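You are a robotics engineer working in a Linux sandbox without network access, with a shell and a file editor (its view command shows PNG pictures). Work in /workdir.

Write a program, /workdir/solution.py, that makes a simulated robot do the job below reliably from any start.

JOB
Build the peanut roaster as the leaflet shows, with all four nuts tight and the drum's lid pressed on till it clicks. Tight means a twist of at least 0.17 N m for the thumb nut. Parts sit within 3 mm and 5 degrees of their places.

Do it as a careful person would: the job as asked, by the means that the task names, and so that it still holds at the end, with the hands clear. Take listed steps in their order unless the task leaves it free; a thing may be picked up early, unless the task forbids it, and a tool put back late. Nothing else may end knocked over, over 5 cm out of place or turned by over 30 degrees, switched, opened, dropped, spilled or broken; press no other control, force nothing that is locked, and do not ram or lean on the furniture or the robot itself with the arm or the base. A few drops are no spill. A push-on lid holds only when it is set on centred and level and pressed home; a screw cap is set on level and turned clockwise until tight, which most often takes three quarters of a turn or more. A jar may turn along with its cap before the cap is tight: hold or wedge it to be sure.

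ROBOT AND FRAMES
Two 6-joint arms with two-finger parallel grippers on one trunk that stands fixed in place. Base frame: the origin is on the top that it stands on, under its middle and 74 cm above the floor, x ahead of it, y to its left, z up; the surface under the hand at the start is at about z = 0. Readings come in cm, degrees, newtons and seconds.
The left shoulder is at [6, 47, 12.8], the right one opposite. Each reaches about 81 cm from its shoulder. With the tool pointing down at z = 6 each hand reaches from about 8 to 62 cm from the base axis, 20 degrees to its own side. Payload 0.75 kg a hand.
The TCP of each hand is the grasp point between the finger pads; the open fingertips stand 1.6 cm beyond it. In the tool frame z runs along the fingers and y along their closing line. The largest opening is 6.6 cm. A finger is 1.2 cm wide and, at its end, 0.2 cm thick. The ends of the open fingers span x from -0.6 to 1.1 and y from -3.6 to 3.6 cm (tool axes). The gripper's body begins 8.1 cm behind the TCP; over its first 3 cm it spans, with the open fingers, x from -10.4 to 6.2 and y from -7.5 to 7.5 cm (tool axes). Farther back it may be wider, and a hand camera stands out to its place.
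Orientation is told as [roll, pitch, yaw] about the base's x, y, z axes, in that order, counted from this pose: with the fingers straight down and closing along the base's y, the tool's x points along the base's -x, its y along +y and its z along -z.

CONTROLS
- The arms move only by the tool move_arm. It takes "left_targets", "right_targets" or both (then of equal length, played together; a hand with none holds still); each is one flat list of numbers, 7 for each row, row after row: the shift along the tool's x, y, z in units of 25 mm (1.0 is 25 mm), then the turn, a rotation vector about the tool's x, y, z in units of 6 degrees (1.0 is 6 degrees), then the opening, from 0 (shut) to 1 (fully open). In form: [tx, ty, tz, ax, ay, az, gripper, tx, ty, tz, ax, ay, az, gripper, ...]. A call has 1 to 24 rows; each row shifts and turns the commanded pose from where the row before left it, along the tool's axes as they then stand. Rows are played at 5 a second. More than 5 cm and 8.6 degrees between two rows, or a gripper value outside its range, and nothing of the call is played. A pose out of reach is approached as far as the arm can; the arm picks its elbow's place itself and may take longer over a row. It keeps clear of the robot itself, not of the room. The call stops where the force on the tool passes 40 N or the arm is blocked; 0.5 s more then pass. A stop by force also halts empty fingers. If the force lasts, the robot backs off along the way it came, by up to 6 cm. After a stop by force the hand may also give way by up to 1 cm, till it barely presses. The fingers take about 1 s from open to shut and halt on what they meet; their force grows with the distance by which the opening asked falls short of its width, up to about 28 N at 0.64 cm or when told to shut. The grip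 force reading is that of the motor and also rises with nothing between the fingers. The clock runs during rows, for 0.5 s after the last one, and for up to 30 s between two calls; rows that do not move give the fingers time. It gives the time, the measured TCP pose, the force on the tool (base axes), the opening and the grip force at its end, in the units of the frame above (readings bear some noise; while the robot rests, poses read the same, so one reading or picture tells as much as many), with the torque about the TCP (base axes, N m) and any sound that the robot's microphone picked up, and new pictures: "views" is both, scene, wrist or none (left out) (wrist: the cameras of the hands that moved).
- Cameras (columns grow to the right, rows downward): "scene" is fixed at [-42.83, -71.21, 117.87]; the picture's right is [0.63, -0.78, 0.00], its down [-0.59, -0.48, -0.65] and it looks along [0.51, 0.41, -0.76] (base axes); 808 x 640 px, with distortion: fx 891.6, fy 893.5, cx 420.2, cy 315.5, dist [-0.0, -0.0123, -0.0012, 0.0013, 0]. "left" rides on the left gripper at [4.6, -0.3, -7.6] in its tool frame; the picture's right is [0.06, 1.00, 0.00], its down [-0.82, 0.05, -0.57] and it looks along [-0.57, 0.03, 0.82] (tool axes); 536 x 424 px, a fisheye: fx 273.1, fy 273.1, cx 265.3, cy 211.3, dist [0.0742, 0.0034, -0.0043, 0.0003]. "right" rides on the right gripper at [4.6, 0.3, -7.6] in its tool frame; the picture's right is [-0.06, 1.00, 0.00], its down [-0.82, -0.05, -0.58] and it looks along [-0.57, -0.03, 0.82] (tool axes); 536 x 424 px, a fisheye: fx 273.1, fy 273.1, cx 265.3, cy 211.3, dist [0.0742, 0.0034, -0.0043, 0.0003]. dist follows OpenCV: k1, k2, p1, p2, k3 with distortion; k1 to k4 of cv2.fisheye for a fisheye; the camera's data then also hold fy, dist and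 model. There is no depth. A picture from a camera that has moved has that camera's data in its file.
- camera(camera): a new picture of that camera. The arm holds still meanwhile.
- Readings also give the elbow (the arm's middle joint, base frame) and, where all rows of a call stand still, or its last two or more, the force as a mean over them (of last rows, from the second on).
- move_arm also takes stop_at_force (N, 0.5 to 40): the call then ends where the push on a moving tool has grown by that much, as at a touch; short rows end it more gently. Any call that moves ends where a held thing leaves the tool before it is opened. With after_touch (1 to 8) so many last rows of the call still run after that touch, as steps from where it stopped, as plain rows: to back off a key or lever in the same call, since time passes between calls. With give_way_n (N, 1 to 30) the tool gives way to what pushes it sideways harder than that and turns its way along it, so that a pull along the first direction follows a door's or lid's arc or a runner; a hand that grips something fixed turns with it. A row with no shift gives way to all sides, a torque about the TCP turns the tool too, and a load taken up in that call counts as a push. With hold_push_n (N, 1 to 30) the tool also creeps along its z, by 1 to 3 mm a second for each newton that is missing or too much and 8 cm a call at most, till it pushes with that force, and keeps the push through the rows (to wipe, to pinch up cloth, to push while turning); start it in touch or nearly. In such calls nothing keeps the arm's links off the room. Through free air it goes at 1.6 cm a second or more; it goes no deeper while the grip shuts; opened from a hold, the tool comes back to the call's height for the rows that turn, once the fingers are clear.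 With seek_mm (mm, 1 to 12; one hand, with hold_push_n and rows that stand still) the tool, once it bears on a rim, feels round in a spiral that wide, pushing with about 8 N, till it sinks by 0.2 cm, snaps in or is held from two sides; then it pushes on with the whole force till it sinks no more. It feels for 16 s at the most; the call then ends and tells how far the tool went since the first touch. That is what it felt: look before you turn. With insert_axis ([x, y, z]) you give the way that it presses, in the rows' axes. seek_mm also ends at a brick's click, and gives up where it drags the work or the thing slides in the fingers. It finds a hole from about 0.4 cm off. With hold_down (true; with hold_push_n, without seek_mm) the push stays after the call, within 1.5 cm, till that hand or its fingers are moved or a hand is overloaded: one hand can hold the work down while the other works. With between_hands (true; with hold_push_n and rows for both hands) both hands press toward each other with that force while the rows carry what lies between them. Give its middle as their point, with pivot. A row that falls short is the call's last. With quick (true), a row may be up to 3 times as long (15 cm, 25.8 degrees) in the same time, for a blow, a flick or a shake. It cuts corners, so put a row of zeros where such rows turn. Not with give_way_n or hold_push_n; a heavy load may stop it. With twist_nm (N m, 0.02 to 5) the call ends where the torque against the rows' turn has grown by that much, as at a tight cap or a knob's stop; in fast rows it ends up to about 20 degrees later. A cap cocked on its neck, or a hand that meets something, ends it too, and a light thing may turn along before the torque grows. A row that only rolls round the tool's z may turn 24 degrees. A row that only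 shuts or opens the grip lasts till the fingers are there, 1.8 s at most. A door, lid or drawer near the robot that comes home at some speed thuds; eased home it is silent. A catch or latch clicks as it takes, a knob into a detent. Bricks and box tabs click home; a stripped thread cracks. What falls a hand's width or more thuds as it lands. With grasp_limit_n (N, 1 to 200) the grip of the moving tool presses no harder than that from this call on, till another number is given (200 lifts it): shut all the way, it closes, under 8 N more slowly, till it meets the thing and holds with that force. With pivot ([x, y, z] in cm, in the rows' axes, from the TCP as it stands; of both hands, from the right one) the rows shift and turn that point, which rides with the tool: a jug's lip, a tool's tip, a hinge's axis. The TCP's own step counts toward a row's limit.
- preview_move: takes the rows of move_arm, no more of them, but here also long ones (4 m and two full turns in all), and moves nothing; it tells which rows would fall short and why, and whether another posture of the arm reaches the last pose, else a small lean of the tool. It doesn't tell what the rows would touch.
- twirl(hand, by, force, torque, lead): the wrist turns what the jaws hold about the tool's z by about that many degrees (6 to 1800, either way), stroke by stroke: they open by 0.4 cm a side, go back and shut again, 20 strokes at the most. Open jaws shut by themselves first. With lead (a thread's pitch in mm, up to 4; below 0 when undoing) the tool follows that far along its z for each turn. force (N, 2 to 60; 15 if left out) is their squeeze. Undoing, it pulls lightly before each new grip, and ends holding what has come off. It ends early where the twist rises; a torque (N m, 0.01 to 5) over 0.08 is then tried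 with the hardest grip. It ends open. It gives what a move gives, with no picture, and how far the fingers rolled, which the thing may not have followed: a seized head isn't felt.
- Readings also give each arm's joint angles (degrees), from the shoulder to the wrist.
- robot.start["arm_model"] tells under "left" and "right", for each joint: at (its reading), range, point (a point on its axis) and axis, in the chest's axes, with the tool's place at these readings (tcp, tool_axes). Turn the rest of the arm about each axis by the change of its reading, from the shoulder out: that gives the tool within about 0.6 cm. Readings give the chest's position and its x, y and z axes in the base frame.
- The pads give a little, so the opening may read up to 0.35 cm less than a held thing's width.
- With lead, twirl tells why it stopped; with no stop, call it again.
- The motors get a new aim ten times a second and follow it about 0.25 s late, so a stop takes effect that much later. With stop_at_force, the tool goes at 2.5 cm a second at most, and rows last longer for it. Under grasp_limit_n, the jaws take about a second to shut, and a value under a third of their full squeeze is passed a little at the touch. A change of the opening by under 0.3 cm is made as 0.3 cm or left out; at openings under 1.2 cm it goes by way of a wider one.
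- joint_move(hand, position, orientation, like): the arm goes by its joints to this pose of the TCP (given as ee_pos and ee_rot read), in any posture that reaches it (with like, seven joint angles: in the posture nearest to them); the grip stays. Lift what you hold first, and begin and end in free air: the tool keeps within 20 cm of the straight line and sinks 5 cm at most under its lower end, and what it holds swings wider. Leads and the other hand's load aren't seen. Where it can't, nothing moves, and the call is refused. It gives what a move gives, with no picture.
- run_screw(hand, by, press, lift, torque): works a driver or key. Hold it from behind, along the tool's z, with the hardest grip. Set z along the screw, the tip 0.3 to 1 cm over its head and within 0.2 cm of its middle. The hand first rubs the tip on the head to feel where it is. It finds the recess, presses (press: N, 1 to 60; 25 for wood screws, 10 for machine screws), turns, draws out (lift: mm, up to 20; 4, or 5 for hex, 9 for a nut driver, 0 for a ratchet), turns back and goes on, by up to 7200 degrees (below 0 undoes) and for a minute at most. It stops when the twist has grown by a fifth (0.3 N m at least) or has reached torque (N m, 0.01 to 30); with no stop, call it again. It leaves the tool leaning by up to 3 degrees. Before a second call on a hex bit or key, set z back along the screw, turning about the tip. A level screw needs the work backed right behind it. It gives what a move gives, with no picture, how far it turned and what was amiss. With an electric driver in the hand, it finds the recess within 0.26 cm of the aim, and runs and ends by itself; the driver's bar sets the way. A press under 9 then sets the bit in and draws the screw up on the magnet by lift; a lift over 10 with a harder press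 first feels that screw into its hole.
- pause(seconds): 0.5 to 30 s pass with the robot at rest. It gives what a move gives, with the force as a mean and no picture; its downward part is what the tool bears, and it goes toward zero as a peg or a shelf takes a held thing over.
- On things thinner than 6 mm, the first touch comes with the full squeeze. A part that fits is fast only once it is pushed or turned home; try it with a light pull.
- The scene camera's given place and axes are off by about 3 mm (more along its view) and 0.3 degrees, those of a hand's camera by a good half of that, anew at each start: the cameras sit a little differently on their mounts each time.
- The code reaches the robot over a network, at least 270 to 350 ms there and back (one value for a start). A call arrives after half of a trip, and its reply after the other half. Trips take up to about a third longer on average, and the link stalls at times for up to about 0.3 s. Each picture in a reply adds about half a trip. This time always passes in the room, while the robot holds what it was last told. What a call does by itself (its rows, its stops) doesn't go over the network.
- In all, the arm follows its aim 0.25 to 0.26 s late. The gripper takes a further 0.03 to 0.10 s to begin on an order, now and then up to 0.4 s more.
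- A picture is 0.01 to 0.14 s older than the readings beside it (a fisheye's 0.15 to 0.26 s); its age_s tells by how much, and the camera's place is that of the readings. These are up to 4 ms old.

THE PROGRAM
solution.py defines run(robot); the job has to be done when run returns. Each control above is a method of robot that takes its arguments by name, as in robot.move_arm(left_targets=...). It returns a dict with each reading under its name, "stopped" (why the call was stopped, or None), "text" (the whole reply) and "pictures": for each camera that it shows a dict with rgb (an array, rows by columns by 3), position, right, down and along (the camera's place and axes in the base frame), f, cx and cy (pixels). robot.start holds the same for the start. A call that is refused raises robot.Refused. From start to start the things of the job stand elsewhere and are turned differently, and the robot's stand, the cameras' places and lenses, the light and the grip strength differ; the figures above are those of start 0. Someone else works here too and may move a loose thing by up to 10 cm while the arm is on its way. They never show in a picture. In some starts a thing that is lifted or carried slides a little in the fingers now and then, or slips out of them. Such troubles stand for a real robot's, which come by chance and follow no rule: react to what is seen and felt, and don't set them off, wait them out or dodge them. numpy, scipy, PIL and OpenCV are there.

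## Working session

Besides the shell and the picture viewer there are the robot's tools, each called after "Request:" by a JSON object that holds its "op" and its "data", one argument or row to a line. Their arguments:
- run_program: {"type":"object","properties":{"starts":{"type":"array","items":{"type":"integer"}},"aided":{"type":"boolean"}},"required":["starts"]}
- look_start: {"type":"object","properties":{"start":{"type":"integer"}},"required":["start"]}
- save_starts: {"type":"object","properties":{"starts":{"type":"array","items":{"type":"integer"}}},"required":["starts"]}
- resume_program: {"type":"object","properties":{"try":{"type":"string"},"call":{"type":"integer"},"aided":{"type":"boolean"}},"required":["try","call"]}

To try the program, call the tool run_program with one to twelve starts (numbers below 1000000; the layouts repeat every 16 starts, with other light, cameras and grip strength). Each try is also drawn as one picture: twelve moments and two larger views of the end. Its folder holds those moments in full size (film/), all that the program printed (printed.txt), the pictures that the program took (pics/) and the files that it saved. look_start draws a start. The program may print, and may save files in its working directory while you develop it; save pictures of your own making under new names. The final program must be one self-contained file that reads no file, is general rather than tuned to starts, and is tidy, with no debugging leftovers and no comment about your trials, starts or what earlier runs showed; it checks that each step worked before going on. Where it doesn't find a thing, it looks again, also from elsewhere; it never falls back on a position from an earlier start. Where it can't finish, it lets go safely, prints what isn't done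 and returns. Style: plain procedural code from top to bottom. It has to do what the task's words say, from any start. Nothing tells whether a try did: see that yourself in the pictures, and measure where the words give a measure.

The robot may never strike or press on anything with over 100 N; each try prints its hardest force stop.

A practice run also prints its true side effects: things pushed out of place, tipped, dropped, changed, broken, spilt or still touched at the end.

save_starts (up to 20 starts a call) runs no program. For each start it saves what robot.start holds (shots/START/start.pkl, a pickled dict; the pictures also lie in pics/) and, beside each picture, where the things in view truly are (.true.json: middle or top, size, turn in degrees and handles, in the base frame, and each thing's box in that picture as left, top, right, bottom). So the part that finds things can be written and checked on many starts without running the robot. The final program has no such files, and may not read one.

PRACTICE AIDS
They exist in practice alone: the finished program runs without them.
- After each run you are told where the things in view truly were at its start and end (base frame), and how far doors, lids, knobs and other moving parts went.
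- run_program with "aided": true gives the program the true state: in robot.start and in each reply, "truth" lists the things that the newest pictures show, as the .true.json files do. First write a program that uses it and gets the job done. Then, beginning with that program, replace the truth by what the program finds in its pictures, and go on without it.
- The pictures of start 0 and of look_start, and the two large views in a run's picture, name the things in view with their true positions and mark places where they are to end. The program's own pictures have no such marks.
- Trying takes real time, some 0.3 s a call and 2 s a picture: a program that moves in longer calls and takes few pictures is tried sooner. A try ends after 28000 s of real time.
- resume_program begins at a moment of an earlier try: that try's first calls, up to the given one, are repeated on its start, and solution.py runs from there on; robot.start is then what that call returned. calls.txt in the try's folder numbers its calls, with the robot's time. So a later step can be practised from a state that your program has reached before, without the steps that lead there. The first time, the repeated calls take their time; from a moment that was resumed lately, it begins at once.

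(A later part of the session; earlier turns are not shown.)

```bash
cd /workdir && cat src/h_plan.py
```

```text
# ---------------------------------------------------------------- room and routes

PARK = np.array([10.0, -15, 105, 0, 90, 0])


def other_hand(hand):
    return HANDS[1 - HANDS.index(hand)]


def body_of(thing):
    return body(SHAPES[thing["kind"]], thing["pose"])


def middle_of(thing):
    return apply(thing["pose"], SHAPES[thing["kind"]]["middle"])


def known_but(*things):
    return [thing for thing in WORLD["things"] if not thing.get("lost") and not any(thing is other for other in things)]


def arm_bodies(hand, q):
    """The arm at these joint readings, with what it holds."""
    arm = ARMS[hand]
    tool = true_tool(arm["errors"], hand, q)
    bodies = hand_bodies(tool, max(arm["opening"], arm["held"]["width"] if arm["held"] else 0)) + link_bodies(hand, q)
    return bodies + ([body(SHAPES[arm["held"]["part"]["kind"]], tool @ arm["held"]["grip"])] if arm["held"] else [])


def surroundings(*leave_out):
    """Everything but the arms, what they hold and the things to leave out."""
    leave_out += tuple(arm["held"]["part"] for arm in ARMS.values() if arm["held"])
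    fixed = [(TABLE, np.eye(4)), (BACK_WALL, np.eye(4)), (POLE, np.eye(4)), (WALL, shift(y=WORLD["wall"]))]
    fixed += [(ARM_FOOT, shift(*SHOULDERS[hand][:2])) for hand in HANDS]
    return [body(*item) for item in fixed] + [body_of(thing) for thing in known_but(*leave_out)]


def obstacles_for(hand):
    return surroundings() + arm_bodies(other_hand(hand), read_joints(other_hand(hand)))


def strain(hand, tools):
    """How awkward these tool poses are for the arm; endless where it cannot take them."""
    q, lean = joints_to(hand, tools), np.arccos(np.clip(-tools[..., 2, 2], -1, 1))
    near_limits = np.exp((JOINT_LOW - q) / 7) + np.exp((q - JOINT_HIGH) / 7)
    cost = lean ** 2 + near_limits @ [1, 1, 2, 1, 2, 1] + (q[..., 3] / 120) ** 2 + (q[..., 5] / 300) ** 2
    return np.where(within_reach(hand, q), cost + np.exp(-np.abs(wall_room(hand, q))), np.inf)


def lifted(hand, q, height):
    """Joint readings that have the tool so much higher, nearer to the shoulder or farther from it where that is needed."""
    tool = true_tool(ARMS[hand]["errors"], hand, q)
    inward = unit((SHOULDERS[hand] - tool[:3, 3]) * [1, 1, 0])
    pulls = sorted(np.arange(-np.ceil(1.5 * height), 1.5 * height), key=abs)
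    higher = joints_to(hand, np.array([shift(*(height * UP + pull * inward)) @ tool for pull in pulls]))
    return next(iter(higher[within_reach(hand, higher) & (np.abs(higher - q).max(axis=1) < 70)]), q)


def is_clear(hand, corners, obstacles, margin, end_margins):
    """Whether the way through the corners keeps its distance, which may be less near its ends."""
    steps = [corners[0]] + short_rows(hand, corners[0], corners[1:], stride=max(1.5, margin), turn=8)
    rooms = wall_room(hand, np.array(steps))
    if rooms.min() < min(rooms[0], 0.1) - 0.1:
        return False
    places = np.array([tool_at(hand, q)[:3, 3] for q in steps])
    gone = np.r_[0, np.cumsum(norm(np.diff(places, axis=0), axis=1))]
    needs = np.minimum(margin, np.minimum(0.6 * end_margins[0] + 0.15 * gone, 0.6 * end_margins[1] + 0.15 * (gone[-1] - gone)))
    order = np.argsort(np.arange(len(steps)) % 4, kind="stable")
    return all(clearance(arm_bodies(hand, steps[i]), obstacles, needs[i]) >= needs[i] for i in order)


def route(hand, goal):
    """Corners of a free way for the arm to the joint readings goal; after a bump it keeps farther off."""
    start, obstacles, bumps = read_joints(hand), obstacles_for(hand), WORLD["bumps"]
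    leaving, arriving = (clearance(arm_bodies(hand, q), obstacles, 3) for q in (start, goal))
    chance = np.random.default_rng(bumps)
    for margin in (3.0 + min(bumps, 4), 1.5, 0.8) if arriving > 0 else ():
        ways = [[]] + [[lifted(hand, start, a), lifted(hand, goal, b)] for a, b in ((4, 4), (8, 8), (4, 12), (12, 4), (14, 14), (22, 22))]
        for _ in range(12 if margin > 1 else 90):
            ends = [lifted(hand, q, chance.uniform(3, 14)) if chance.random() < 0.7 else drawn_back(hand, q, chance.uniform(3, 10)) for q in (start, goal)]
            middle = (start + goal + PARK * SIGNS[hand] * 2) / 4 + chance.normal(size=6) * [15, 12, 12, 20, 20, 20]
            middles = [middle] if chance.random() < 0.5 else [np.r_[middle[:3], end[3], middle[4], end[5]] for end in ends]
            ways.append([ends[0], *np.clip(middles, JOINT_LOW + 3, JOINT_HIGH - 3), ends[1]])
        for way in ways:
            if is_clear(hand, [start] + way + [goal], obstacles, margin, (leaving if leaving > 0 else 2 * leaving - 0.3, arriving)):
                return way + [goal]
    raise Trouble("no free way for the %s arm" % hand)


def drawn_back(hand, q, distance):
    """Joint readings that have the tool drawn back along its fingers, where the arm can do that."""
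    back = joints_to(hand, true_tool(ARMS[hand]["errors"], hand, q) @ shift(z=-distance))
    return back if within_reach(hand, back) and np.abs(back - q).max() < 70 else q


# ---------------------------------------------------------------- grasps

LIFT = 5.0
ENTRY = {"pan": 0.3, "bar": 0.6, "long": 5.2, "short": 5.2, "bridge": 2.0, "nut": 0.6, "bearing": 2.25, "drum": 1.6, "lid": 0.75}


def pinches(points, closing, width, depths, cost=0.0, tilts=range(-180, 180, 15), final=True, middle=0.35):
    """Grasps that close along one direction at these points of a part, with the tips so deep beyond them.

    Only with a final one is the part set into its seat.
    """
    closing, found = np.array(closing, float), []
    down = -UP if closing[2] == 0 else np.array([0.0, 1.0, 0.0])
    for point in points:
        for way in (closing, -closing):
            upright = pose(point, np.c_[np.cross(way, down), way, down])
            found += [{"frame": upright @ spin(y=tilt) @ shift(-middle, 0, depth - 1.5), "width": width, "final": final, "shallow": depths[0] < 0.25,
                       "cost": cost + 0.03 * point[0] ** 2 + 1.5 * (depths[0] - depth) + 0.5 * np.radians(tilt if final else 0) ** 2}
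                      for tilt in tilts for depth in depths]
    return found


def all_grasps():
    x_axis, y_axis, z_axis = np.eye(3)
    around = [spin(z=yaw)[:3, 0] for yaw in range(0, 180, 15)]
    leaning, along = range(-60, 61, 10), (0, -1.8, 1.8, -3.4, 3.4)
    grasps = {
        "bar": pinches([(x, 0, 1.2) for x in along], y_axis, 0.8, (0.7, 0.35, -0.05))
        + pinches([(x, 0, 1.0) for x in along], z_axis, 2.0, (0.2, 0), final=False)
        + pinches([(x, 0, 1.21) for x in (-4.45, 4.45)], z_axis, 1.58, (0.2, 0), final=False),
        "pan": pinches([(x, y, 1.3) for x in (0, -3.2, 3.2) for y in (-4.25, 4.25)], y_axis, 0.3, (0.65,), tilts=leaning)
        + pinches([(x, 0, 1.3) for x in (-7.1, 7.1)], x_axis, 0.3, (0.65,), tilts=leaning),
        "bridge": pinches([(0, 0, 2.9)], y_axis, 1.36, (1.0,)) + pinches([(0, 0, 4.4)], x_axis, 4.14, (0.9, 0.4), 0.2)
        + pinches([(x, 0, 0.38) for x in (-3.6, 3.6)], y_axis, 2.0, (0.22,), 1.0, final=False)
        + pinches([(x, 0, 0.38) for x in (-3.6, 3.6)], z_axis, 0.75, (0.6,), 1.0, final=False),
        "bearing": pinches([(0, 0, 0.65)], y_axis, 2.2, (0.4,), tilts=range(-120, 121, 15))
        + pinches([(0, 0, 1.6)], x_axis, 2.2, (0.8, 0.3), 1.0, final=False)
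        + pinches([(-1.1, 0, 1.8), (1.1, 0, 1.8)], y_axis, 2.2, (0.5,), 1.0, final=False),
        "nut": [grasp for way in around for grasp in pinches([(0, 0, 1.0)], way, 2.4, (0.45,), tilts=[0], middle=0.3)
                + pinches([(0, 0, 0.95)], way, 2.4, (0.4,), 12, (-20, -10, 10, 20))
                + pinches([(0, 0, 0.95)], way, 2.4, (0.4,), 0.2, [tilt for tilt in range(-180, 180, 10) if tilt], False)],
        "lid": [grasp for way in around for grasp in pinches([(0, 0, 1.95)], way, 1.4, (0.6,), tilts=leaning)
                + pinches([(0, 0, 0.6)], way, 4.62, (0.3,), 1.0, range(-180, 180, 15), False)],
        "drum": [grasp for way in around for grasp in pinches([(0, 0, 5.15)], way, 4.06, (0.7, 0.3), abs(way[1]), range(-90, 91, 10))]}
    for kind, places, end in (("long", along, 7.2), ("short", (0, -1.5, 1.5, -3, 3), 4.3)):
        grasps[kind] = (pinches([(x, 0, 4.0) for x in places], y_axis, 0.3, (1.1,))
                        + pinches([(x, 0, 1.1) for x in places[::2] + places[3:4]], y_axis, 0.3, (1.1,), 0.3, range(-180, 180, 30), False)
                        + pinches([(x, 0, z) for x in (-end, end) for z in (1.1, 4.0)], y_axis, 0.3, (1.1,), 0.3, range(-180, 180, 30), False)
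                        + pinches([(x, 0, 2.55) for x in places + (-0.8 * end, 0.8 * end)], z_axis, 5.1, (0.03,), 0, (-180, -165, -15, 0, 15, 165), False))
    return {kind: [grasp for grasp in choices if fits_round(kind, grasp["frame"], grasp["width"] + 1.4)] for kind, choices in grasps.items()}


def fits_round(kind, tool, opening):
    """Whether the open hand, at this pose in a part's frame, is clear of the part."""
    return clearance(hand_bodies(tool, min(opening, OPEN)), [body(SHAPES[kind], np.eye(4))], 0.06) > 0.05


GRASPS = all_grasps()


def grasp_costs(hand, frame, grasps):
    """What it costs the hand to hold a part at this pose by each of the grasps, and to lift it."""
    low = frame @ np.array([grasp["frame"] for grasp in grasps])
    high = shift(z=LIFT) @ low
    smooth = np.abs(joints_to(hand, high) - joints_to(hand, low)).max(axis=1) < 30
    return np.where(smooth & (low[:, 2, 2] < -0.15), (strain(hand, low) + strain(hand, high)) / 2, np.inf)


def grasp_room(hand, kind, frame, grasp, obstacles, spare_widths):
    """The cost of the hand's nearness to other things in this grasp, the best opening of its fingers and their way out."""
    tool, best = frame @ grasp["frame"], (np.inf, None, None)
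    links = link_bodies(hand, joints_to(hand, tool))
    for spare in spare_widths:
        opening, touch = min(grasp["width"] + spare, OPEN), 0
        least = clearance(hand_bodies(tool, opening), obstacles, 0.3)
        if least <= 0.06:
            least, touch = clearance(hand_bodies(shift(z=0.25) @ tool, opening), obstacles, 0.3), 2
        if least <= 0.06 or not fits_round(kind, grasp["frame"], opening):
            continue
        above = min(clearance(hand_bodies(shift(z=rise) @ tool, opening) + links, obstacles, 1.0) for rise in (0.8, 2.5, LIFT))
        for way, bother in ((UP, 0), (-tool[:3, 2], 0.3)) if above > 0.1 else ():
            tools = np.array([shift(*distance * way) @ tool for distance in (0.8, 1.6, 3, 4.5)])
            if all(fits_round(kind, each, opening) for each in inv(frame) @ tools) and (way is UP or np.isfinite(strain(hand, tools)).all() and
                                                                                        all(clearance(hand_bodies(each, opening), obstacles, 0.1) >= 0.1 for each in tools)):
                best = min(best, (touch + bother + 0.03 / least + 0.4 / above + 0.8 / spare - 0.9, opening, way), key=lambda option: option[0])
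                break
        if best[0] < 0.3:
            break
    return best


def cheapest(costs, extra_cost, best=np.inf, slack=0.05):
    """About the least sum, if under best, of a known cost and an extra one that is dear to work out, and its place in costs."""
    where = None
    for flat in np.argsort(costs, axis=None):
        at = np.unravel_index(flat, costs.shape)
        if costs[at] >= best - slack:
            break
        total = costs[at] + extra_cost(*at)
        if total < best:
            best, where = total, at
    return best, where


def remembered(function):
    known = {}
    return lambda *key: known[key] if key in known else known.setdefault(key, function(*key))


def picks_of(part, frame):
    """For each hand, the grasps by which it might take the part at this pose (None: by which it holds it), their costs and a check of their room."""
    kind, obstacles = part["kind"], surroundings(part)

    def picks(hand):
        if frame is None:
            held = ARMS[hand]["held"]
            return [dict(held, frame=inv(held["grip"]))], np.zeros(1), lambda number: (0.0, None, None)
        grasps = GRASPS[kind]
        costs = grasp_costs(hand, frame, grasps) + [grasp["cost"] for grasp in grasps]
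        return grasps, costs, remembered(lambda number: grasp_room(hand, kind, frame, grasps[number], obstacles, (2.2, 1.4, 0.8, 0.45)))

    return {hand: picks(hand) for hand in HANDS if frame is not None or ARMS[hand]["held"]}


def places_of(hand, part, grasps, targets, final):
    """The costs of setting the part down at each target by each grasp, and a check of their room."""
    obstacles = surroundings(part)
    costs = np.array([grasp_costs(hand, target, grasps) for target in targets])
    if final:
        tools = shift(z=ENTRY[part["kind"]]) @ np.array(targets)[:, None] @ np.array([grasp["frame"] for grasp in grasps])
        elbows = np.array([joints_to(hand, row)[:, 2] for row in tools])
        rolls = np.array([[angle_between(target[:3, 2], UP)] for target in targets])
        costs = 2 * costs + np.exp((52 - elbows) / 14) + 20 * (1 + tools[..., 2, 2]) ** 2 + 0.05 * rolls + 2 * (rolls > 5)
        costs += np.where([grasp["final"] for grasp in grasps], 0, np.inf)
    return costs, remembered(lambda t, g: grasp_room(hand, part["kind"], targets[t], grasps[g], obstacles, (1.4, 0.8)))


def plan_direct(part, picks, targets, final):
    """The best way for one hand to take the part, by one of the picks, to one of the targets."""
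    best = {"cost": np.inf}
    for hand, (grasps, pick_costs, pick_room) in picks.items():
        if np.isfinite(pick_costs).any():
            own_turns = [spin(z=-heading(grasp["frame"][:3, 1]) * (part["kind"] in ROUND)) for grasp in grasps]
            costs, place_room = places_of(hand, part, [dict(grasp, frame=turn @ grasp["frame"]) for grasp, turn in zip(grasps, own_turns)], targets, final)
            cost, at = cheapest(costs + pick_costs, lambda t, g: pick_room(g)[0] + (place_room(t, g)[0] if pick_room(g)[0] < np.inf else 0), best["cost"], 0.15)
            if at:
                best = {"cost": cost, "hand": hand, "grasp": grasps[at[1]], "opening": pick_room(at[1])[1], "way in": pick_room(at[1])[2],
                        "target": targets[at[0]] @ own_turns[at[1]], "number": at[0], "release": place_room(*at)[1], "way out": place_room(*at)[2], "final": final}
    return best


def free_spots(part, count):
    """Places on the bare table, within reach of both arms, where there is room for the part and the fingers."""
    obstacles, radius = surroundings(part)[1:], SHAPES[part["kind"]]["radius"]
    probe = make_shape([lathe([(radius, 0.2), (radius, 3)], sides=12)], spacing=1)
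    worth = {}
    for place in FLOOR[20:100:3, 96:178:3].reshape(-1, 3):
        reach = max(norm((place - SHOULDERS[hand])[:2]) for hand in HANDS)
        room = clearance([body(probe, pose(place))], obstacles, 4.5)
        if room > 1 - 0.4 * max(radius - 3, 0):
            worth[tuple(place)] = room - 0.4 * max(reach - 52, 0) - 0.3 * max(15 - place[0], 0) - 0.02 * reach
    found = []
    for place in sorted(worth, key=worth.get, reverse=True):
        if len(found) < count and all(norm(np.subtract(place, other)) > 4 for other in found):
            found.append(place)
    return found


def stops_at(part, place, rest):
    """The poses, turned all round, in which the part has room to lie so at this place."""
    stops, obstacles = [resting(part["kind"], spin(z=yaw) @ rest, place, 0) for yaw in range(0, 360, 30)], surroundings(part)[1:]
    return [stop for stop in stops if clearance([body(SHAPES[part["kind"]], stop)], obstacles, 0.6) >= 0.6]


# How a part may be set down for a while, the better ways first; from the first so many it falls upright.
STOPOVERS = {"nut": (3, [spin(x=tilt) for tilt in (0, 20, -20, 42, -42, 90, -90, 180)]),
             "lid": (5, [spin(x=tilt) for tilt in (0, 25, -25, 50, -50, 135, -135)]),
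             "bridge": (3, [spin(x=tilt) for tilt in (0, 12, -12, 86, -86)]), "pan": (1, [np.eye(4)]),
             "bearing": (3, [spin(x=tilt) for tilt in (0, 15, -15, 90, -90)] + [spin(y=90), spin(y=-90), spin(x=180)])}


def plan_stopover(part, picks, targets):
    """The best way to set the part down where it can be taken to its targets, or else where it lies more as it should."""
    kind, best, places = part["kind"], {"cost": np.inf}, free_spots(part, 3)
    upright, rests = STOPOVERS[kind]
    better = [stop for place in places[:1] for rest in rests[:upright] for stop in stops_at(part, place, rest)]
    for number, rest in enumerate(rests):
        for place in places:
            stops = stops_at(part, place, rest)
            for _ in range(min(len(stops), 1 if number < upright and kind in ROUND else 4)):
                plan = plan_direct(part, picks, stops, False)
                if plan["cost"] >= best["cost"]:
                    break
                stop = stops.pop(plan["number"])
                settled = resting(kind, spin(z=heading(stop[:3, 0])), place, 0) if number < upright else stop
                next_picks = picks_of(part, settled)
                onward = plan_direct(part, next_picks, targets, True)["cost"]
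                if onward > 12 and number >= upright and better:
                    onward = min(onward, 12 + plan_direct(part, next_picks, better, False)["cost"])
                plan["cost"] += min(onward, 40 + number) + 0.5 * (number > 0)
                best = min(best, plan, key=lambda plan: plan["cost"])
                if onward < 16:
                    break
        if best["cost"] < 24:
            break
    return best


MEETINGS = np.array([pose(place, turn) for place in ((17, 0, 16), (22, 0, 24), (30, 0, 26)) for turn in Rotation.random(1500, random_state=0).as_matrix()])


def plan_meeting(kind, giver, given, taken):
    """The best pose in the air for a part that the giver holds by one grasp and the other hand is to take by another."""
    taker, obstacles = other_hand(giver), surroundings()
    hands = hand_bodies(given["frame"], given["width"] + 1.5)
    room = min(clearance(hand_bodies(taken["frame"] @ shift(z=-back), min(taken["width"] + spare, OPEN)), hands, 1.5)
               for back, spare in ((0, 0), (0, 2), (2.5, 2), (5, OPEN)))
    if room < 0.5:
        return np.inf, None
    frames = MEETINGS @ shift(*-SHAPES[kind]["middle"])
    tools = {giver: frames @ given["frame"], taker: frames @ taken["frame"]}
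    costs = sum(strain(hand, tools[hand] @ shift(z=-back)) for hand in HANDS for back in (0, 6)) / 4 + 0.06 * (MEETINGS[:, 2, 3] - 16)

    def crowding(number):
        arms = [hand_bodies(tools[hand][number], 2) + link_bodies(hand, joints_to(hand, tools[hand][number])) for hand in HANDS]
        around = arms[0] + arms[1] + [body(SHAPES[kind], frames[number])] + [each for hand in HANDS for each in hand_bodies(tools[hand][number] @ shift(z=-6), OPEN)]
        free = min(clearance(around, obstacles, 2), clearance(arms[0][2:], arms[1][3:], 2), clearance(arms[0][3:], arms[1], 2))
        return 0 if free >= 2 else np.inf

    cost, at = cheapest(costs, crowding, 4.5)
    return (cost + 2 / room, frames[at]) if at else (np.inf, None)


def plan_handover(part, picks, targets):
    """The best way to pass the part through the air to the hand that sets it down, or failing that just to the other hand."""
    kind, best = part["kind"], {"cost": np.inf}
    for giver, (grasps, pick_costs, pick_room) in picks.items():
        choices = GRASPS[kind]
        costs, place_room = places_of(other_hand(giver), part, choices, targets, True)
        take_costs = np.minimum(costs.min(axis=0), [30 if grasp["final"] else 40 for grasp in choices]) + [grasp["cost"] for grasp in choices]
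        apart = np.array([not grasp["shallow"] for grasp in choices])
        for back, least in ((-1, min(3, SHAPES[kind]["radius"] - 2.5)), (10, 14)):
            given, taken = ([apply(grasp["frame"], [0, 0, -back]) for grasp in each] for each in (grasps, choices))
            apart = apart & (norm(np.array(given)[:, None] - taken, axis=2) > least)
        meeting = remembered(lambda g, t: plan_meeting(kind, giver, grasps[g], choices[t]))

        def extra_cost(g, t):
            cost = pick_room(g)[0]
            cost += place_room(costs[:, t].argmin(), t)[0] if cost < np.inf and costs[:, t].min() < 30 else 0
            return cost + meeting(g, t)[0] - 1.5 if cost < np.inf else cost

        cost, at = cheapest(np.where(apart, pick_costs[:, None] + take_costs, np.inf), extra_cost, best["cost"], 1.0)
        if at:
            best = {"cost": cost, "hand": giver, "grasp": grasps[at[0]], "opening": pick_room(at[0])[1], "way in": pick_room(at[0])[2],
                    "meeting": meeting(*at)[1], "taken": choices[at[1]]}
    return best


def holder_of(part):
    return next((hand for hand in HANDS if ARMS[hand]["held"] and ARMS[hand]["held"]["part"] is part), None)


def plan_for(part, targets, detours=True):
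    """The next leg of the part's way to one of the targets."""
    kind, holder = part["kind"], holder_of(part)
    picks = picks_of(part, None if holder else part["pose"])
    plan = plan_direct(part, picks, targets, True)
    plan["cost"] += 5 * ARMS[holder]["held"]["failures"] if holder else 0
    planners = [plan_stopover] if kind in STOPOVERS else [] if kind == "drum" else [plan_handover]
    for planner in planners if detours and plan["cost"] > 12 else ():
        detour = planner(part, picks, targets)
        plan = min(plan, dict(detour, cost=detour["cost"] + 6), key=lambda plan: plan["cost"])
    return plan


def loose_parts(kind):
    return [thing for thing in known_but() if thing["kind"] == kind and "seat" not in thing]


def easiest(kind, targets):
    """The loose part of this kind that is best taken next, and the plan for it."""
    best, chosen = {"cost": np.inf}, None
    for detours in (False, True):
        for part in sorted(loose_parts(kind), key=lambda part: norm(part["pose"][:3, 3] - targets[0][:3, 3])):
            plan = plan_for(part, targets, detours)
            plan["cost"] += 4 * part.get("misses", 0)
            if plan["cost"] < best["cost"]:
                best, chosen = plan, part
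            if best["cost"] < 12:
                return chosen, best
    return chosen, best


def pick_cost(part, frame):
    """About the least that it costs to take the part at this pose."""
    best = np.inf
    for _, costs, room in picks_of(part, frame).values():
        best = cheapest(costs, lambda number: room(number)[0], best, 1.0)[0]
    return best


def plan_drag(part):
    """The hand, the tool pose at which its shut fingers press on a part that cannot be taken, and the shift that frees it best."""
    shape, obstacles, middle = SHAPES[part["kind"]], surroundings(part), middle_of(part)
    steps = np.arange(-4, 4.1, 0.4)
    columns = middle + np.stack(np.meshgrid(steps, steps, np.arange(5, -3, -0.1), indexing="ij"), axis=-1).reshape(-1, 80, 3)
    inside = (depth_outside(shape, apply(inv(part["pose"]), columns.reshape(-1, 3))) < 0).reshape(-1, 80)
    tops = sorted((column[hits.argmax()] for column, hits in zip(columns, inside) if hits.any()), key=lambda top: norm((top - middle)[:2]))
    stuck = min(clearance([body(shape, shift(z=0.25) @ part["pose"])], obstacles, 0.05), 0.05)
    shifts = [spin(z=way)[:3, 0] * distance for distance in (2.5, 5) for way in range(0, 360, 30)]
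    shifts = [each for each in shifts if all(clearance([body(shape, shift(*(share * each + 0.25 * UP)) @ part["pose"])], obstacles, 0.05) >= stuck - 0.03
                                             for share in (0.25, 0.5, 0.75, 1))]
    shifts.sort(key=lambda each: min(pick_cost(part, shift(*each) @ part["pose"]), 20) + 0.3 * norm((middle + each - [16, 0, 0])[:2]))
    for each in shifts:
        for top in tops[:120:3]:
            for hand in HANDS:
                turns = [spin(*lean * np.cross(unit((top - SHOULDERS[hand]) * [1, 1, 0]), UP)) @ spin(z=yaw) for lean in (0, 25) for yaw in range(0, 360, 30)]
                tools = np.array([shift(*top) @ turn @ pose(turn=DOWN) @ shift(-0.4, 0, -1.5) for turn in turns])
                costs = sum(strain(hand, shift(*aside) @ tools) for aside in (0 * UP, LIFT * UP, each))

                def crowding(number):
                    hands = [hand_bodies(shift(*(share * each + 0.4 * UP)) @ tools[number], 0) for share in (0, 0.5, 1)]
                    free = min(clearance(hands[0], [body_of(part)], 0.1), *(clearance(bodies, obstacles, 0.1) for bodies in hands))
                    return 0 if free >= 0.1 else np.inf

                _, at = cheapest(costs, crowding)
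                if at:
                    return hand, tools[at], each
    raise Trouble("the %s lies where it cannot be taken" % part["kind"])


def seats_in_order():
    """For each step of the leaflet, the kind of part and its pose on the base."""
    ends, posts = (POST_X, -POST_X), [(x, y) for x in (POST_X, -POST_X) for y in (POST_Y, -POST_Y)]
    return ([("pan", shift(z=1))] + [("bar", shift(x, 0, 1.98) @ spin(z=90)) for x in (4.8, 1.6, -1.6, -4.8)]
            + [("long", shift(0, y, 1)) for y in (POST_Y, -POST_Y)] + [("short", shift(x, 0, 1) @ spin(z=90)) for x in ends[::-1]]
            + [("bridge", shift(x, 0, 6.2) @ spin(z=90)) for x in ends[::-1]] + [("nut", shift(x, y, 7.6)) for x, y in posts]
            + [("bearing", shift(x, 0, 9.97) @ spin(z=90)) for x in ends] + [("drum", shift(z=11.3)), ("lid", shift(z=16.45))])


def targets_for(kind, seat):
    """The poses in which a part of this kind may be set into the seat; the drum may be rolled upright afterwards."""
    if kind == "drum":
        return [seat @ spin(x=roll) for roll in sorted(range(-60, 61, 15), key=abs)]
    return [seat @ spin(z=yaw) for yaw in range(0, 360, 15 if kind in ROUND else 180)]
```

```bash
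cd /workdir && cat src/e_move.py src/j_fit.py dev/x7.py dev/mk.sh dev/sub.py
```

```text
# ---------------------------------------------------------------- moving and looking

OPEN = 6.6
ROW_UNITS = np.array([2.5, 2.5, 2.5, 6.0, 6.0, 6.0])
JOINT_AXES = (2, 1, 1, 2, 1, 2)
LINK_WEIGHTS = ((1, 0.8, 20.0), (3, 0.7, 18.0), (5, 0.9, 9.0))
JOINT_GIVE = np.array([0.0, 0.014, 0.011, 0.07, 0.07, 0.0])
JOINT_DRAG = np.array([0.07, 0.3, 0.3, 0.15, 0.2, 0.2])
SIGNS = {"left": np.array([-1, 1, 1, -1, 1, -1]), "right": np.ones(6)}

ROBOT = {"heard": ""}
ARMS = {}
WORLD = {"things": [], "edge": 57.0, "wall": 59.5, "bumps": 0}


class Trouble(Exception):
    """A step did not work."""


def connect(robot):
    ROBOT.update(link=robot, reply=robot.start)
    for hand in HANDS:
        tool, lens = read_tool(robot.start, hand), robot.start["pictures"][hand]
        mount = inv(tool) @ camera_pose(lens)
        ARMS[hand] = {"aim": joints_for(hand, tool), "opening": OPEN, "errors": arm_errors(hand, np.zeros(18)),
                      "held": None, "told mount": mount, "mount": mount, "way": np.zeros(6), "lag": np.zeros(6), "astray": False,
                      "optics": make_view(lens)}


def call(name, **arguments):
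    ROBOT["reply"] = getattr(ROBOT["link"], name)(**arguments)
    ROBOT["heard"] += "".join(line for line in ROBOT["reply"]["text"].split("\n") if line.startswith("heard"))
    return ROBOT["reply"]


def read_joints(hand):
    return joints_for(hand, read_tool(ROBOT["reply"], hand))


def tool_now(hand):
    return true_tool(ARMS[hand]["errors"], hand, read_joints(hand))


def width_now(hand):
    return ROBOT["reply"][hand + "_grip_width"]


def joints_to(hand, tools):
    return readings_for(ARMS[hand]["errors"], hand, tools)


def aim_view(view):
    """Give the view the camera's pose and the parts of the robot in sight, as they follow from its joint readings."""
    view.update(robot=[], covered={})
    for hand, (q, width) in view["postures"].items():
        tool = true_tool(ARMS[hand]["errors"], hand, q)
        view["robot"] += finger_frames(tool, width)
        if hand == view["hand"]:
            view.update(tool=tool, camera=tool @ ARMS[hand]["mount"])
        elif view["hand"] is None or norm(tool[:3, 3] - tool_at(view["hand"], view["postures"][view["hand"]][0])[:3, 3]) < 40:
            view["robot"] += [(PALM, tool)] + [link[:2] for link in link_bodies(hand, q) if view["hand"] is None]
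    return view


def view_from(hand, picture):
    postures = {each: (read_joints(each), width_now(each)) for each in HANDS}
    if hand:
        postures[hand] = joints_for(hand, camera_pose(picture) @ inv(ARMS[hand]["told mount"])), width_now(hand)
    camera = None if hand else WORLD.get("scene", camera_pose(picture))
    return aim_view(dict(make_view(picture), hand=hand, postures=postures, camera=camera))


def look(hand):
    """A new view from the hand's camera, or with None from the scene camera."""
    return view_from(hand, ROBOT["link"].camera(camera=hand or "scene")["pictures"][hand or "scene"])


def droop(hand, q, way):
    """How far the joints come to rest from their aim, under their load and after turning this way."""
    frames = joint_frames(hand, q)
    load = np.zeros(6)
    for link, weight, reach in LINK_WEIGHTS:
        centre = frames[link][:3, 3] + reach * frames[link][:3, 2]
        for joint in range(link + 1):
            arm, axis = centre - frames[joint][:3, 3], frames[joint][:3, JOINT_AXES[joint]]
            load[joint] += weight * (arm[0] * axis[1] - arm[1] * axis[0])
    sag = JOINT_GIVE * load
    return sag - (JOINT_DRAG + 0.4 * np.abs(sag)) * way


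def short_rows(hand, start, corners, stride=4.6, turn=8.3):
    """Joint poses through the corners that lie no more than a row apart."""
    rows = []
    for corner in corners:
        count = 1
        while True:
            steps = [start + (corner - start) * i / count for i in range(count + 1)]
            tools = [tool_at(hand, q) for q in steps]
            moves = np.array([pose_step(inv(a) @ b) for a, b in zip(tools, tools[1:])])
            excess = max(norm(moves[:, :3], axis=1).max() / stride, norm(moves[:, 3:], axis=1).max() / turn)
            if excess <= 1:
                break
            count = max(count + 1, int(count * excess))
        rows += steps[1:]
        start = corner
    return rows


def drive(paths, stride=4.6, **options):
    """Send each hand in paths through its joint aims; tells whether they all ran without a stop."""
    paths = {hand: short_rows(hand, ARMS[hand]["aim"], corners, stride, min(8.3, 4 * stride)) for hand, corners in paths.items()}
    count = max(map(len, paths.values()))
    for first in range(0, count, 24):
        targets = {}
        for hand, path in paths.items():
            arm, rows = ARMS[hand], []
            for q in (path + path[-1:] * count)[first:min(first + 24, count)]:
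                rows += [*(pose_step(inv(tool_at(hand, arm["aim"])) @ tool_at(hand, q)) / ROW_UNITS), arm["opening"] / OPEN]
                arm["aim"] = q
            targets[hand + "_targets"] = [float(number) for number in rows]
        reply = call("move_arm", views="none", **targets, **options)
        if reply["stopped"] or "out of reach" in reply["text"]:
            for hand in paths:
                lose_aim(hand)
            return False
    return True


def lose_aim(hand):
    """Note that the robot has changed the arm's aim by itself."""
    ARMS[hand].update(aim=read_joints(hand), astray=True, lag=np.zeros(6))


def regain_aim(hand):
    """Set the arm's aim anew, to where it stands in free air."""
    arm, q = ARMS[hand], read_joints(hand)
    aim = q - droop(hand, q, np.zeros(6))
    tool = tool_at(hand, aim)
    try:
        call("joint_move", hand=hand, position=tool[:3, 3].tolist(), like=ROBOT["reply"][hand + "_joint angles"],
             orientation=Rotation.from_matrix(tool[:3, :3] @ DOWN).as_euler("xyz", degrees=True).tolist())
    except ROBOT["link"].Refused:
        arm["aim"] = aim
        return
    arm.update(aim=aim, astray=False)


def move(hand, corners, stride=4.6, learnt=True, **options):
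    """Take the arm through these joint readings, allowing for its droop and, if learnt, for how it lagged at its last rest."""
    arm, last, aims = ARMS[hand], read_joints(hand), []
    for q in corners:
        arm["way"] = np.where(np.abs(q - last) > 0.1, np.sign(q - last), arm["way"])
        aims.append(q - droop(hand, q, arm["way"]) - learnt * arm["lag"])
        last = q
    return drive({hand: aims}, stride, **options)


def learn_lag(hand, share=1.0):
    """Note how far the arm, at rest in free air, stands from where its droop would have it."""
    arm, q = ARMS[hand], read_joints(hand)
    arm["lag"] = arm["lag"] + share * (q - arm["aim"] - droop(hand, q, arm["way"]) - arm["lag"])


def line(hand, start, end, step=1.5):
    """Joint readings that take the tool straight from one pose to another."""
    change = pose_step(inv(start) @ end)
    count = int(max(norm(change[:3]) / step, norm(change[3:]) / 8)) + 1
    corners = joints_to(hand, np.array([start @ step_pose(change * (i + 1) / count) for i in range(count)]))
    if not np.all((corners > JOINT_LOW - 8) & (corners < JOINT_HIGH + 3)) or wall_room(hand, corners).min() < -0.5:
        raise Trouble("out of the %s arm's reach" % hand)
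    return list(corners)


def set_fingers(hand, opening):
    ARMS[hand]["opening"] = float(np.clip(opening, 0, OPEN))
    return drive({hand: [ARMS[hand]["aim"]]})


# ---------------------------------------------------------------- feeling parts into their seats
# The big joints stick by several millimetres. So the shoulder alone bears down while the wrist alone searches.

BEAR = 0.45
HALF_SPANS = {"bar": 4.25, "long": 8.35, "short": 5.35, "bridge": POST_Y}


def offset(hand, target):
    """How the held part lies from the target, by the arm's readings."""
    carried_along()
    return miss_from(target, ARMS[hand]["held"]["part"]["pose"])


def tool_for(hand, frame):
    return frame @ inv(ARMS[hand]["held"]["grip"])


def joint_effects(hand, target):
    """How a degree of each joint shifts and turns the held part, in the target's axes."""
    q, arm = read_joints(hand), ARMS[hand]
    steps = [miss_from(target, true_tool(arm["errors"], hand, q + nudge) @ arm["held"]["grip"])
             for nudge in np.vstack([np.zeros(6), 0.1 * np.eye(6)])]
    return 10 * (np.array(steps[1:]) - steps[0]).T


def take_up_slack(hand):
    """Note how far each joint's aim has to lead for it to turn one way or the other."""
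    arm, q = ARMS[hand], read_joints(hand)
    arm["usual lead"] = np.array([0.1 * way - droop(hand, q, way * np.ones(6)) for way in (-1, 1)])
    arm["lead"] = arm["usual lead"].copy()
    arm["lead"][1, 1] = np.clip(arm["aim"][1] - q[1], arm["lead"][1, 1], arm["lead"][1, 1] + 0.3)


def slide(hand, target, spot, height):
    """Bear down toward this height over the target, and slide the part to the spot: along, across and turned."""
    arm, q, effects, now = ARMS[hand], read_joints(hand), joint_effects(hand, target), offset(hand, target)
    turn = np.zeros(6)
    if spot is not None:
        turn[3:] = np.clip(np.linalg.solve(effects[[0, 1, 5], 3:], spot - now[[0, 1, 5]]), -3, 3)
    way = np.sign(turn) * (np.abs(turn) > 0.04)
    sides = (way > 0).astype(int), np.arange(6)
    aim = np.where(way != 0, q + turn + arm["lead"][sides], arm["aim"])
    aim[1] = q[1] + arm["lead"][1, 1] + (height - now[2] - effects[2] @ turn) / effects[2, 1]
    drive({hand: [aim]}, 0.13 if spot is not None else 0.2)
    check_grip(hand)
    after = read_joints(hand)
    lead = arm["aim"] - after + 0.15 * way * ((after - q) * way < 0.04)
    usual = arm["usual lead"][sides]
    arm["lead"][sides] = np.where(way != 0, np.clip(lead, usual - 1.2, usual + 1.2), arm["lead"][sides])
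    note("  slide", spot, height, "->", offset(hand, target), "F", ROBOT["reply"][hand + "_ft_force"], "aim-q", arm["aim"] - after, "dq", after - q, tru(hand))
    return offset(hand, target)[2]


def touch_down(hand, target, entry):
    """Lower the part till it bears on the rim of its seat or sinks in; gives its height."""
    take_up_slack(hand)
    height = slide(hand, target, None, entry - BEAR)
    for _ in range(4):
        if height < entry + 0.12:
            break
        ARMS[hand]["lead"][1, 1] += 0.15
        height = slide(hand, target, None, entry - BEAR)
    return height


def has_sunk(hand, target, top):
    """Whether the part has sunk from this height on the rim; a short part has to show it by going on."""
    kind, height = ARMS[hand]["held"]["part"]["kind"], offset(hand, target)[2]
    enough = max(ENTRY[kind] - 0.38, 0.14)
    return height < enough or height < top - 0.17 and (kind in HALF_SPANS or slide(hand, target, None, height - 0.65) < enough)


def search(hand, target, entry, top):
    """Sweep the part to and fro on the rim; tells whether it sank."""
    side = 1 if offset(hand, target)[1] > 0 else -1
    for number, along in enumerate((0, 0.1, -0.1, 0.03, 0.2, -0.2)):
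        for across in (0.25 * side, -0.25 * side):
            slide(hand, target, np.array([along, across, 0]), entry - BEAR - 0.04 * number)
            if norm(offset(hand, target)[:2]) > 1.0:
                return False
            if has_sunk(hand, target, top):
                return True
        side = -side
    return False


def work_onto_stud(hand, seat, watched):
    """Nudge a nut that bears on its stud till the tip is in its hole, looking each time; gives the target, or None."""
    for number in range(8):
        target = observe(hand, seat, watched)
        miss = offset(hand, target)
        if norm(miss[:2]) < 0.2 and miss[2] < ENTRY["nut"] - 0.2:
            return target
        if norm(miss[:2]) > 0.5:
            break
        spot = np.r_[-0.05 * unit(miss[:2]), miss[5]] if norm(miss[:2]) > 0.08 or number % 2 else None
        slide(hand, target, spot, ENTRY["nut"] - BEAR - 0.07 * number)
    return None


def end_heights(hand, target):
    part = ARMS[hand]["held"]["part"]
    half = HALF_SPANS.get(part["kind"], 0)
    return apply(inv(target) @ part["pose"], [[half, 0, 0], [-half, 0, 0]])[:, 2]


def swing_in(hand, target, ends):
    """With one end in its seat, swing the other over its own."""
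    low = 1 if ends[0] < ends[1] else -1
    half, height = HALF_SPANS[ARMS[hand]["held"]["part"]["kind"]], offset(hand, target)[2]
    for across in (0.1, -0.1, 0.1):
        slide(hand, target, np.array([0.12 * low, across, -low * np.degrees(across / half)]), height - 0.3)


def push_home(hand, target):
    """Take a part that has entered down to its seat; tells whether it got there."""
    height = offset(hand, target)[2]
    for _ in range(7):
        goal = max(height - 1.6, -0.4)
        move(hand, line(hand, tool_now(hand), tool_for(hand, shift(z=goal) @ target)), 0.5)
        check_grip(hand)
        before, height = height, offset(hand, target)[2]
        note("  home", offset(hand, target), ROBOT["reply"][hand + "_ft_force"], tru(hand))
        if height < 0.15 or height > before - 0.15:
            break
    return height < (0.45 if ARMS[hand]["held"]["part"]["kind"] == "nut" else 0.25)


def approach(hand, plan, seat):
    """Bring the held part over its seat, with the other hand watching; gives its target and whether it is watched."""
    part, target = ARMS[hand]["held"]["part"], plan["target"]
    kind = part["kind"]
    clear = ENTRY[kind] + (3.0 if kind in PANELS else 1.4)
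    hover = joints_to(hand, tool_for(hand, shift(z=clear) @ target))
    above = lifted(hand, hover, 2.5)
    make_way(hand, [hover, above])
    ways = [hover, above, lifted(hand, hover, 7), joints_to(hand, tool_for(hand, target))]
    watched = post_watcher(hand, part, shift(z=ENTRY[kind] + HOVER) @ target, ways)
    post, grip = read_joints(other_hand(hand)), ARMS[hand]["held"]["grip"]
    travel(hand, above)
    if not watched or np.abs(read_joints(other_hand(hand)) - post).max() > 3:
        watched = post_watcher(hand, part, shift(z=ENTRY[kind] + HOVER) @ target, ways)
    for attempt in range(3):
        move(hand, [lifted(hand, hover, 1.5), hover], 1.0)
        check_grip(hand)
        learn_lag(hand, 0.6)
        note("q", read_joints(hand))
        target = observe(hand, seat, watched, attempt == 0)
        check_slide(hand, grip)
        hover = joints_to(hand, tool_for(hand, shift(z=clear) @ target))
        miss = offset(hand, target)
        if norm(miss[:2]) < 0.6 and norm(miss[3:]) < 3:
            break
    return target, watched


def feel_in(hand, seat, target, watched):
    """Work the held part from above its seat into it; gives the target, or None where it did not go in."""
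    kind = ARMS[hand]["held"]["part"]["kind"]
    entry, start = ENTRY[kind], target @ shift(y=0.5) if kind in PANELS else target
    over = [tool_for(hand, shift(z=entry + rise) @ start) for rise in (2.8 if kind in PANELS else 1.4, 0.55)]
    move(hand, [joints_to(hand, shift(z=1.2) @ over[0]), joints_to(hand, over[0])] + line(hand, *over), 0.6)
    note("  near", offset(hand, target), ARMS[hand]["aim"] - read_joints(hand))
    top = touch_down(hand, target, entry)
    if top > entry + 0.4:
        return None
    if kind == "nut":
        return work_onto_stud(hand, seat, watched)
    if not has_sunk(hand, target, entry - 0.05) and not search(hand, target, entry, top):
        return None
    for _ in range(4 * (kind in HALF_SPANS)):
        target = observe(hand, seat, watched)
        ends = end_heights(hand, target)
        note("ENDS", ends)
        if ends.max() < entry - 0.2 or ends.min() < entry - 1.3:
            break
        swing_in(hand, target, ends)
    if kind in HALF_SPANS and ends.max() > entry - 0.2:
        return None
    return target


def run(robot):
    begin(robot)
    try:
        for kind, seat in seats_in_order()[len(mounted()) - 1:]:
            mount(kind, seat)
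            checkpoint(("done", kind))
    except Trouble as trouble:
        print("Stopped:", trouble)
    clear_hands()
#!/bin/sh
cd /workdir; dev/build.sh src/[a-y]_*.py dev/cache.py dev/state.py "$@" dev/logwrap.py
def sub(f,a,b,n=1):
    f='/workdir/src/'+[x for x in __import__('os').listdir('/workdir/src') if x[0]==f][0] if len(f)==1 else f
    s=open(f).read();assert s.count(a)>=1,(f,a);open(f,'w').write(s.replace(a,b) if n==0 else s.replace(a,b,n))
```

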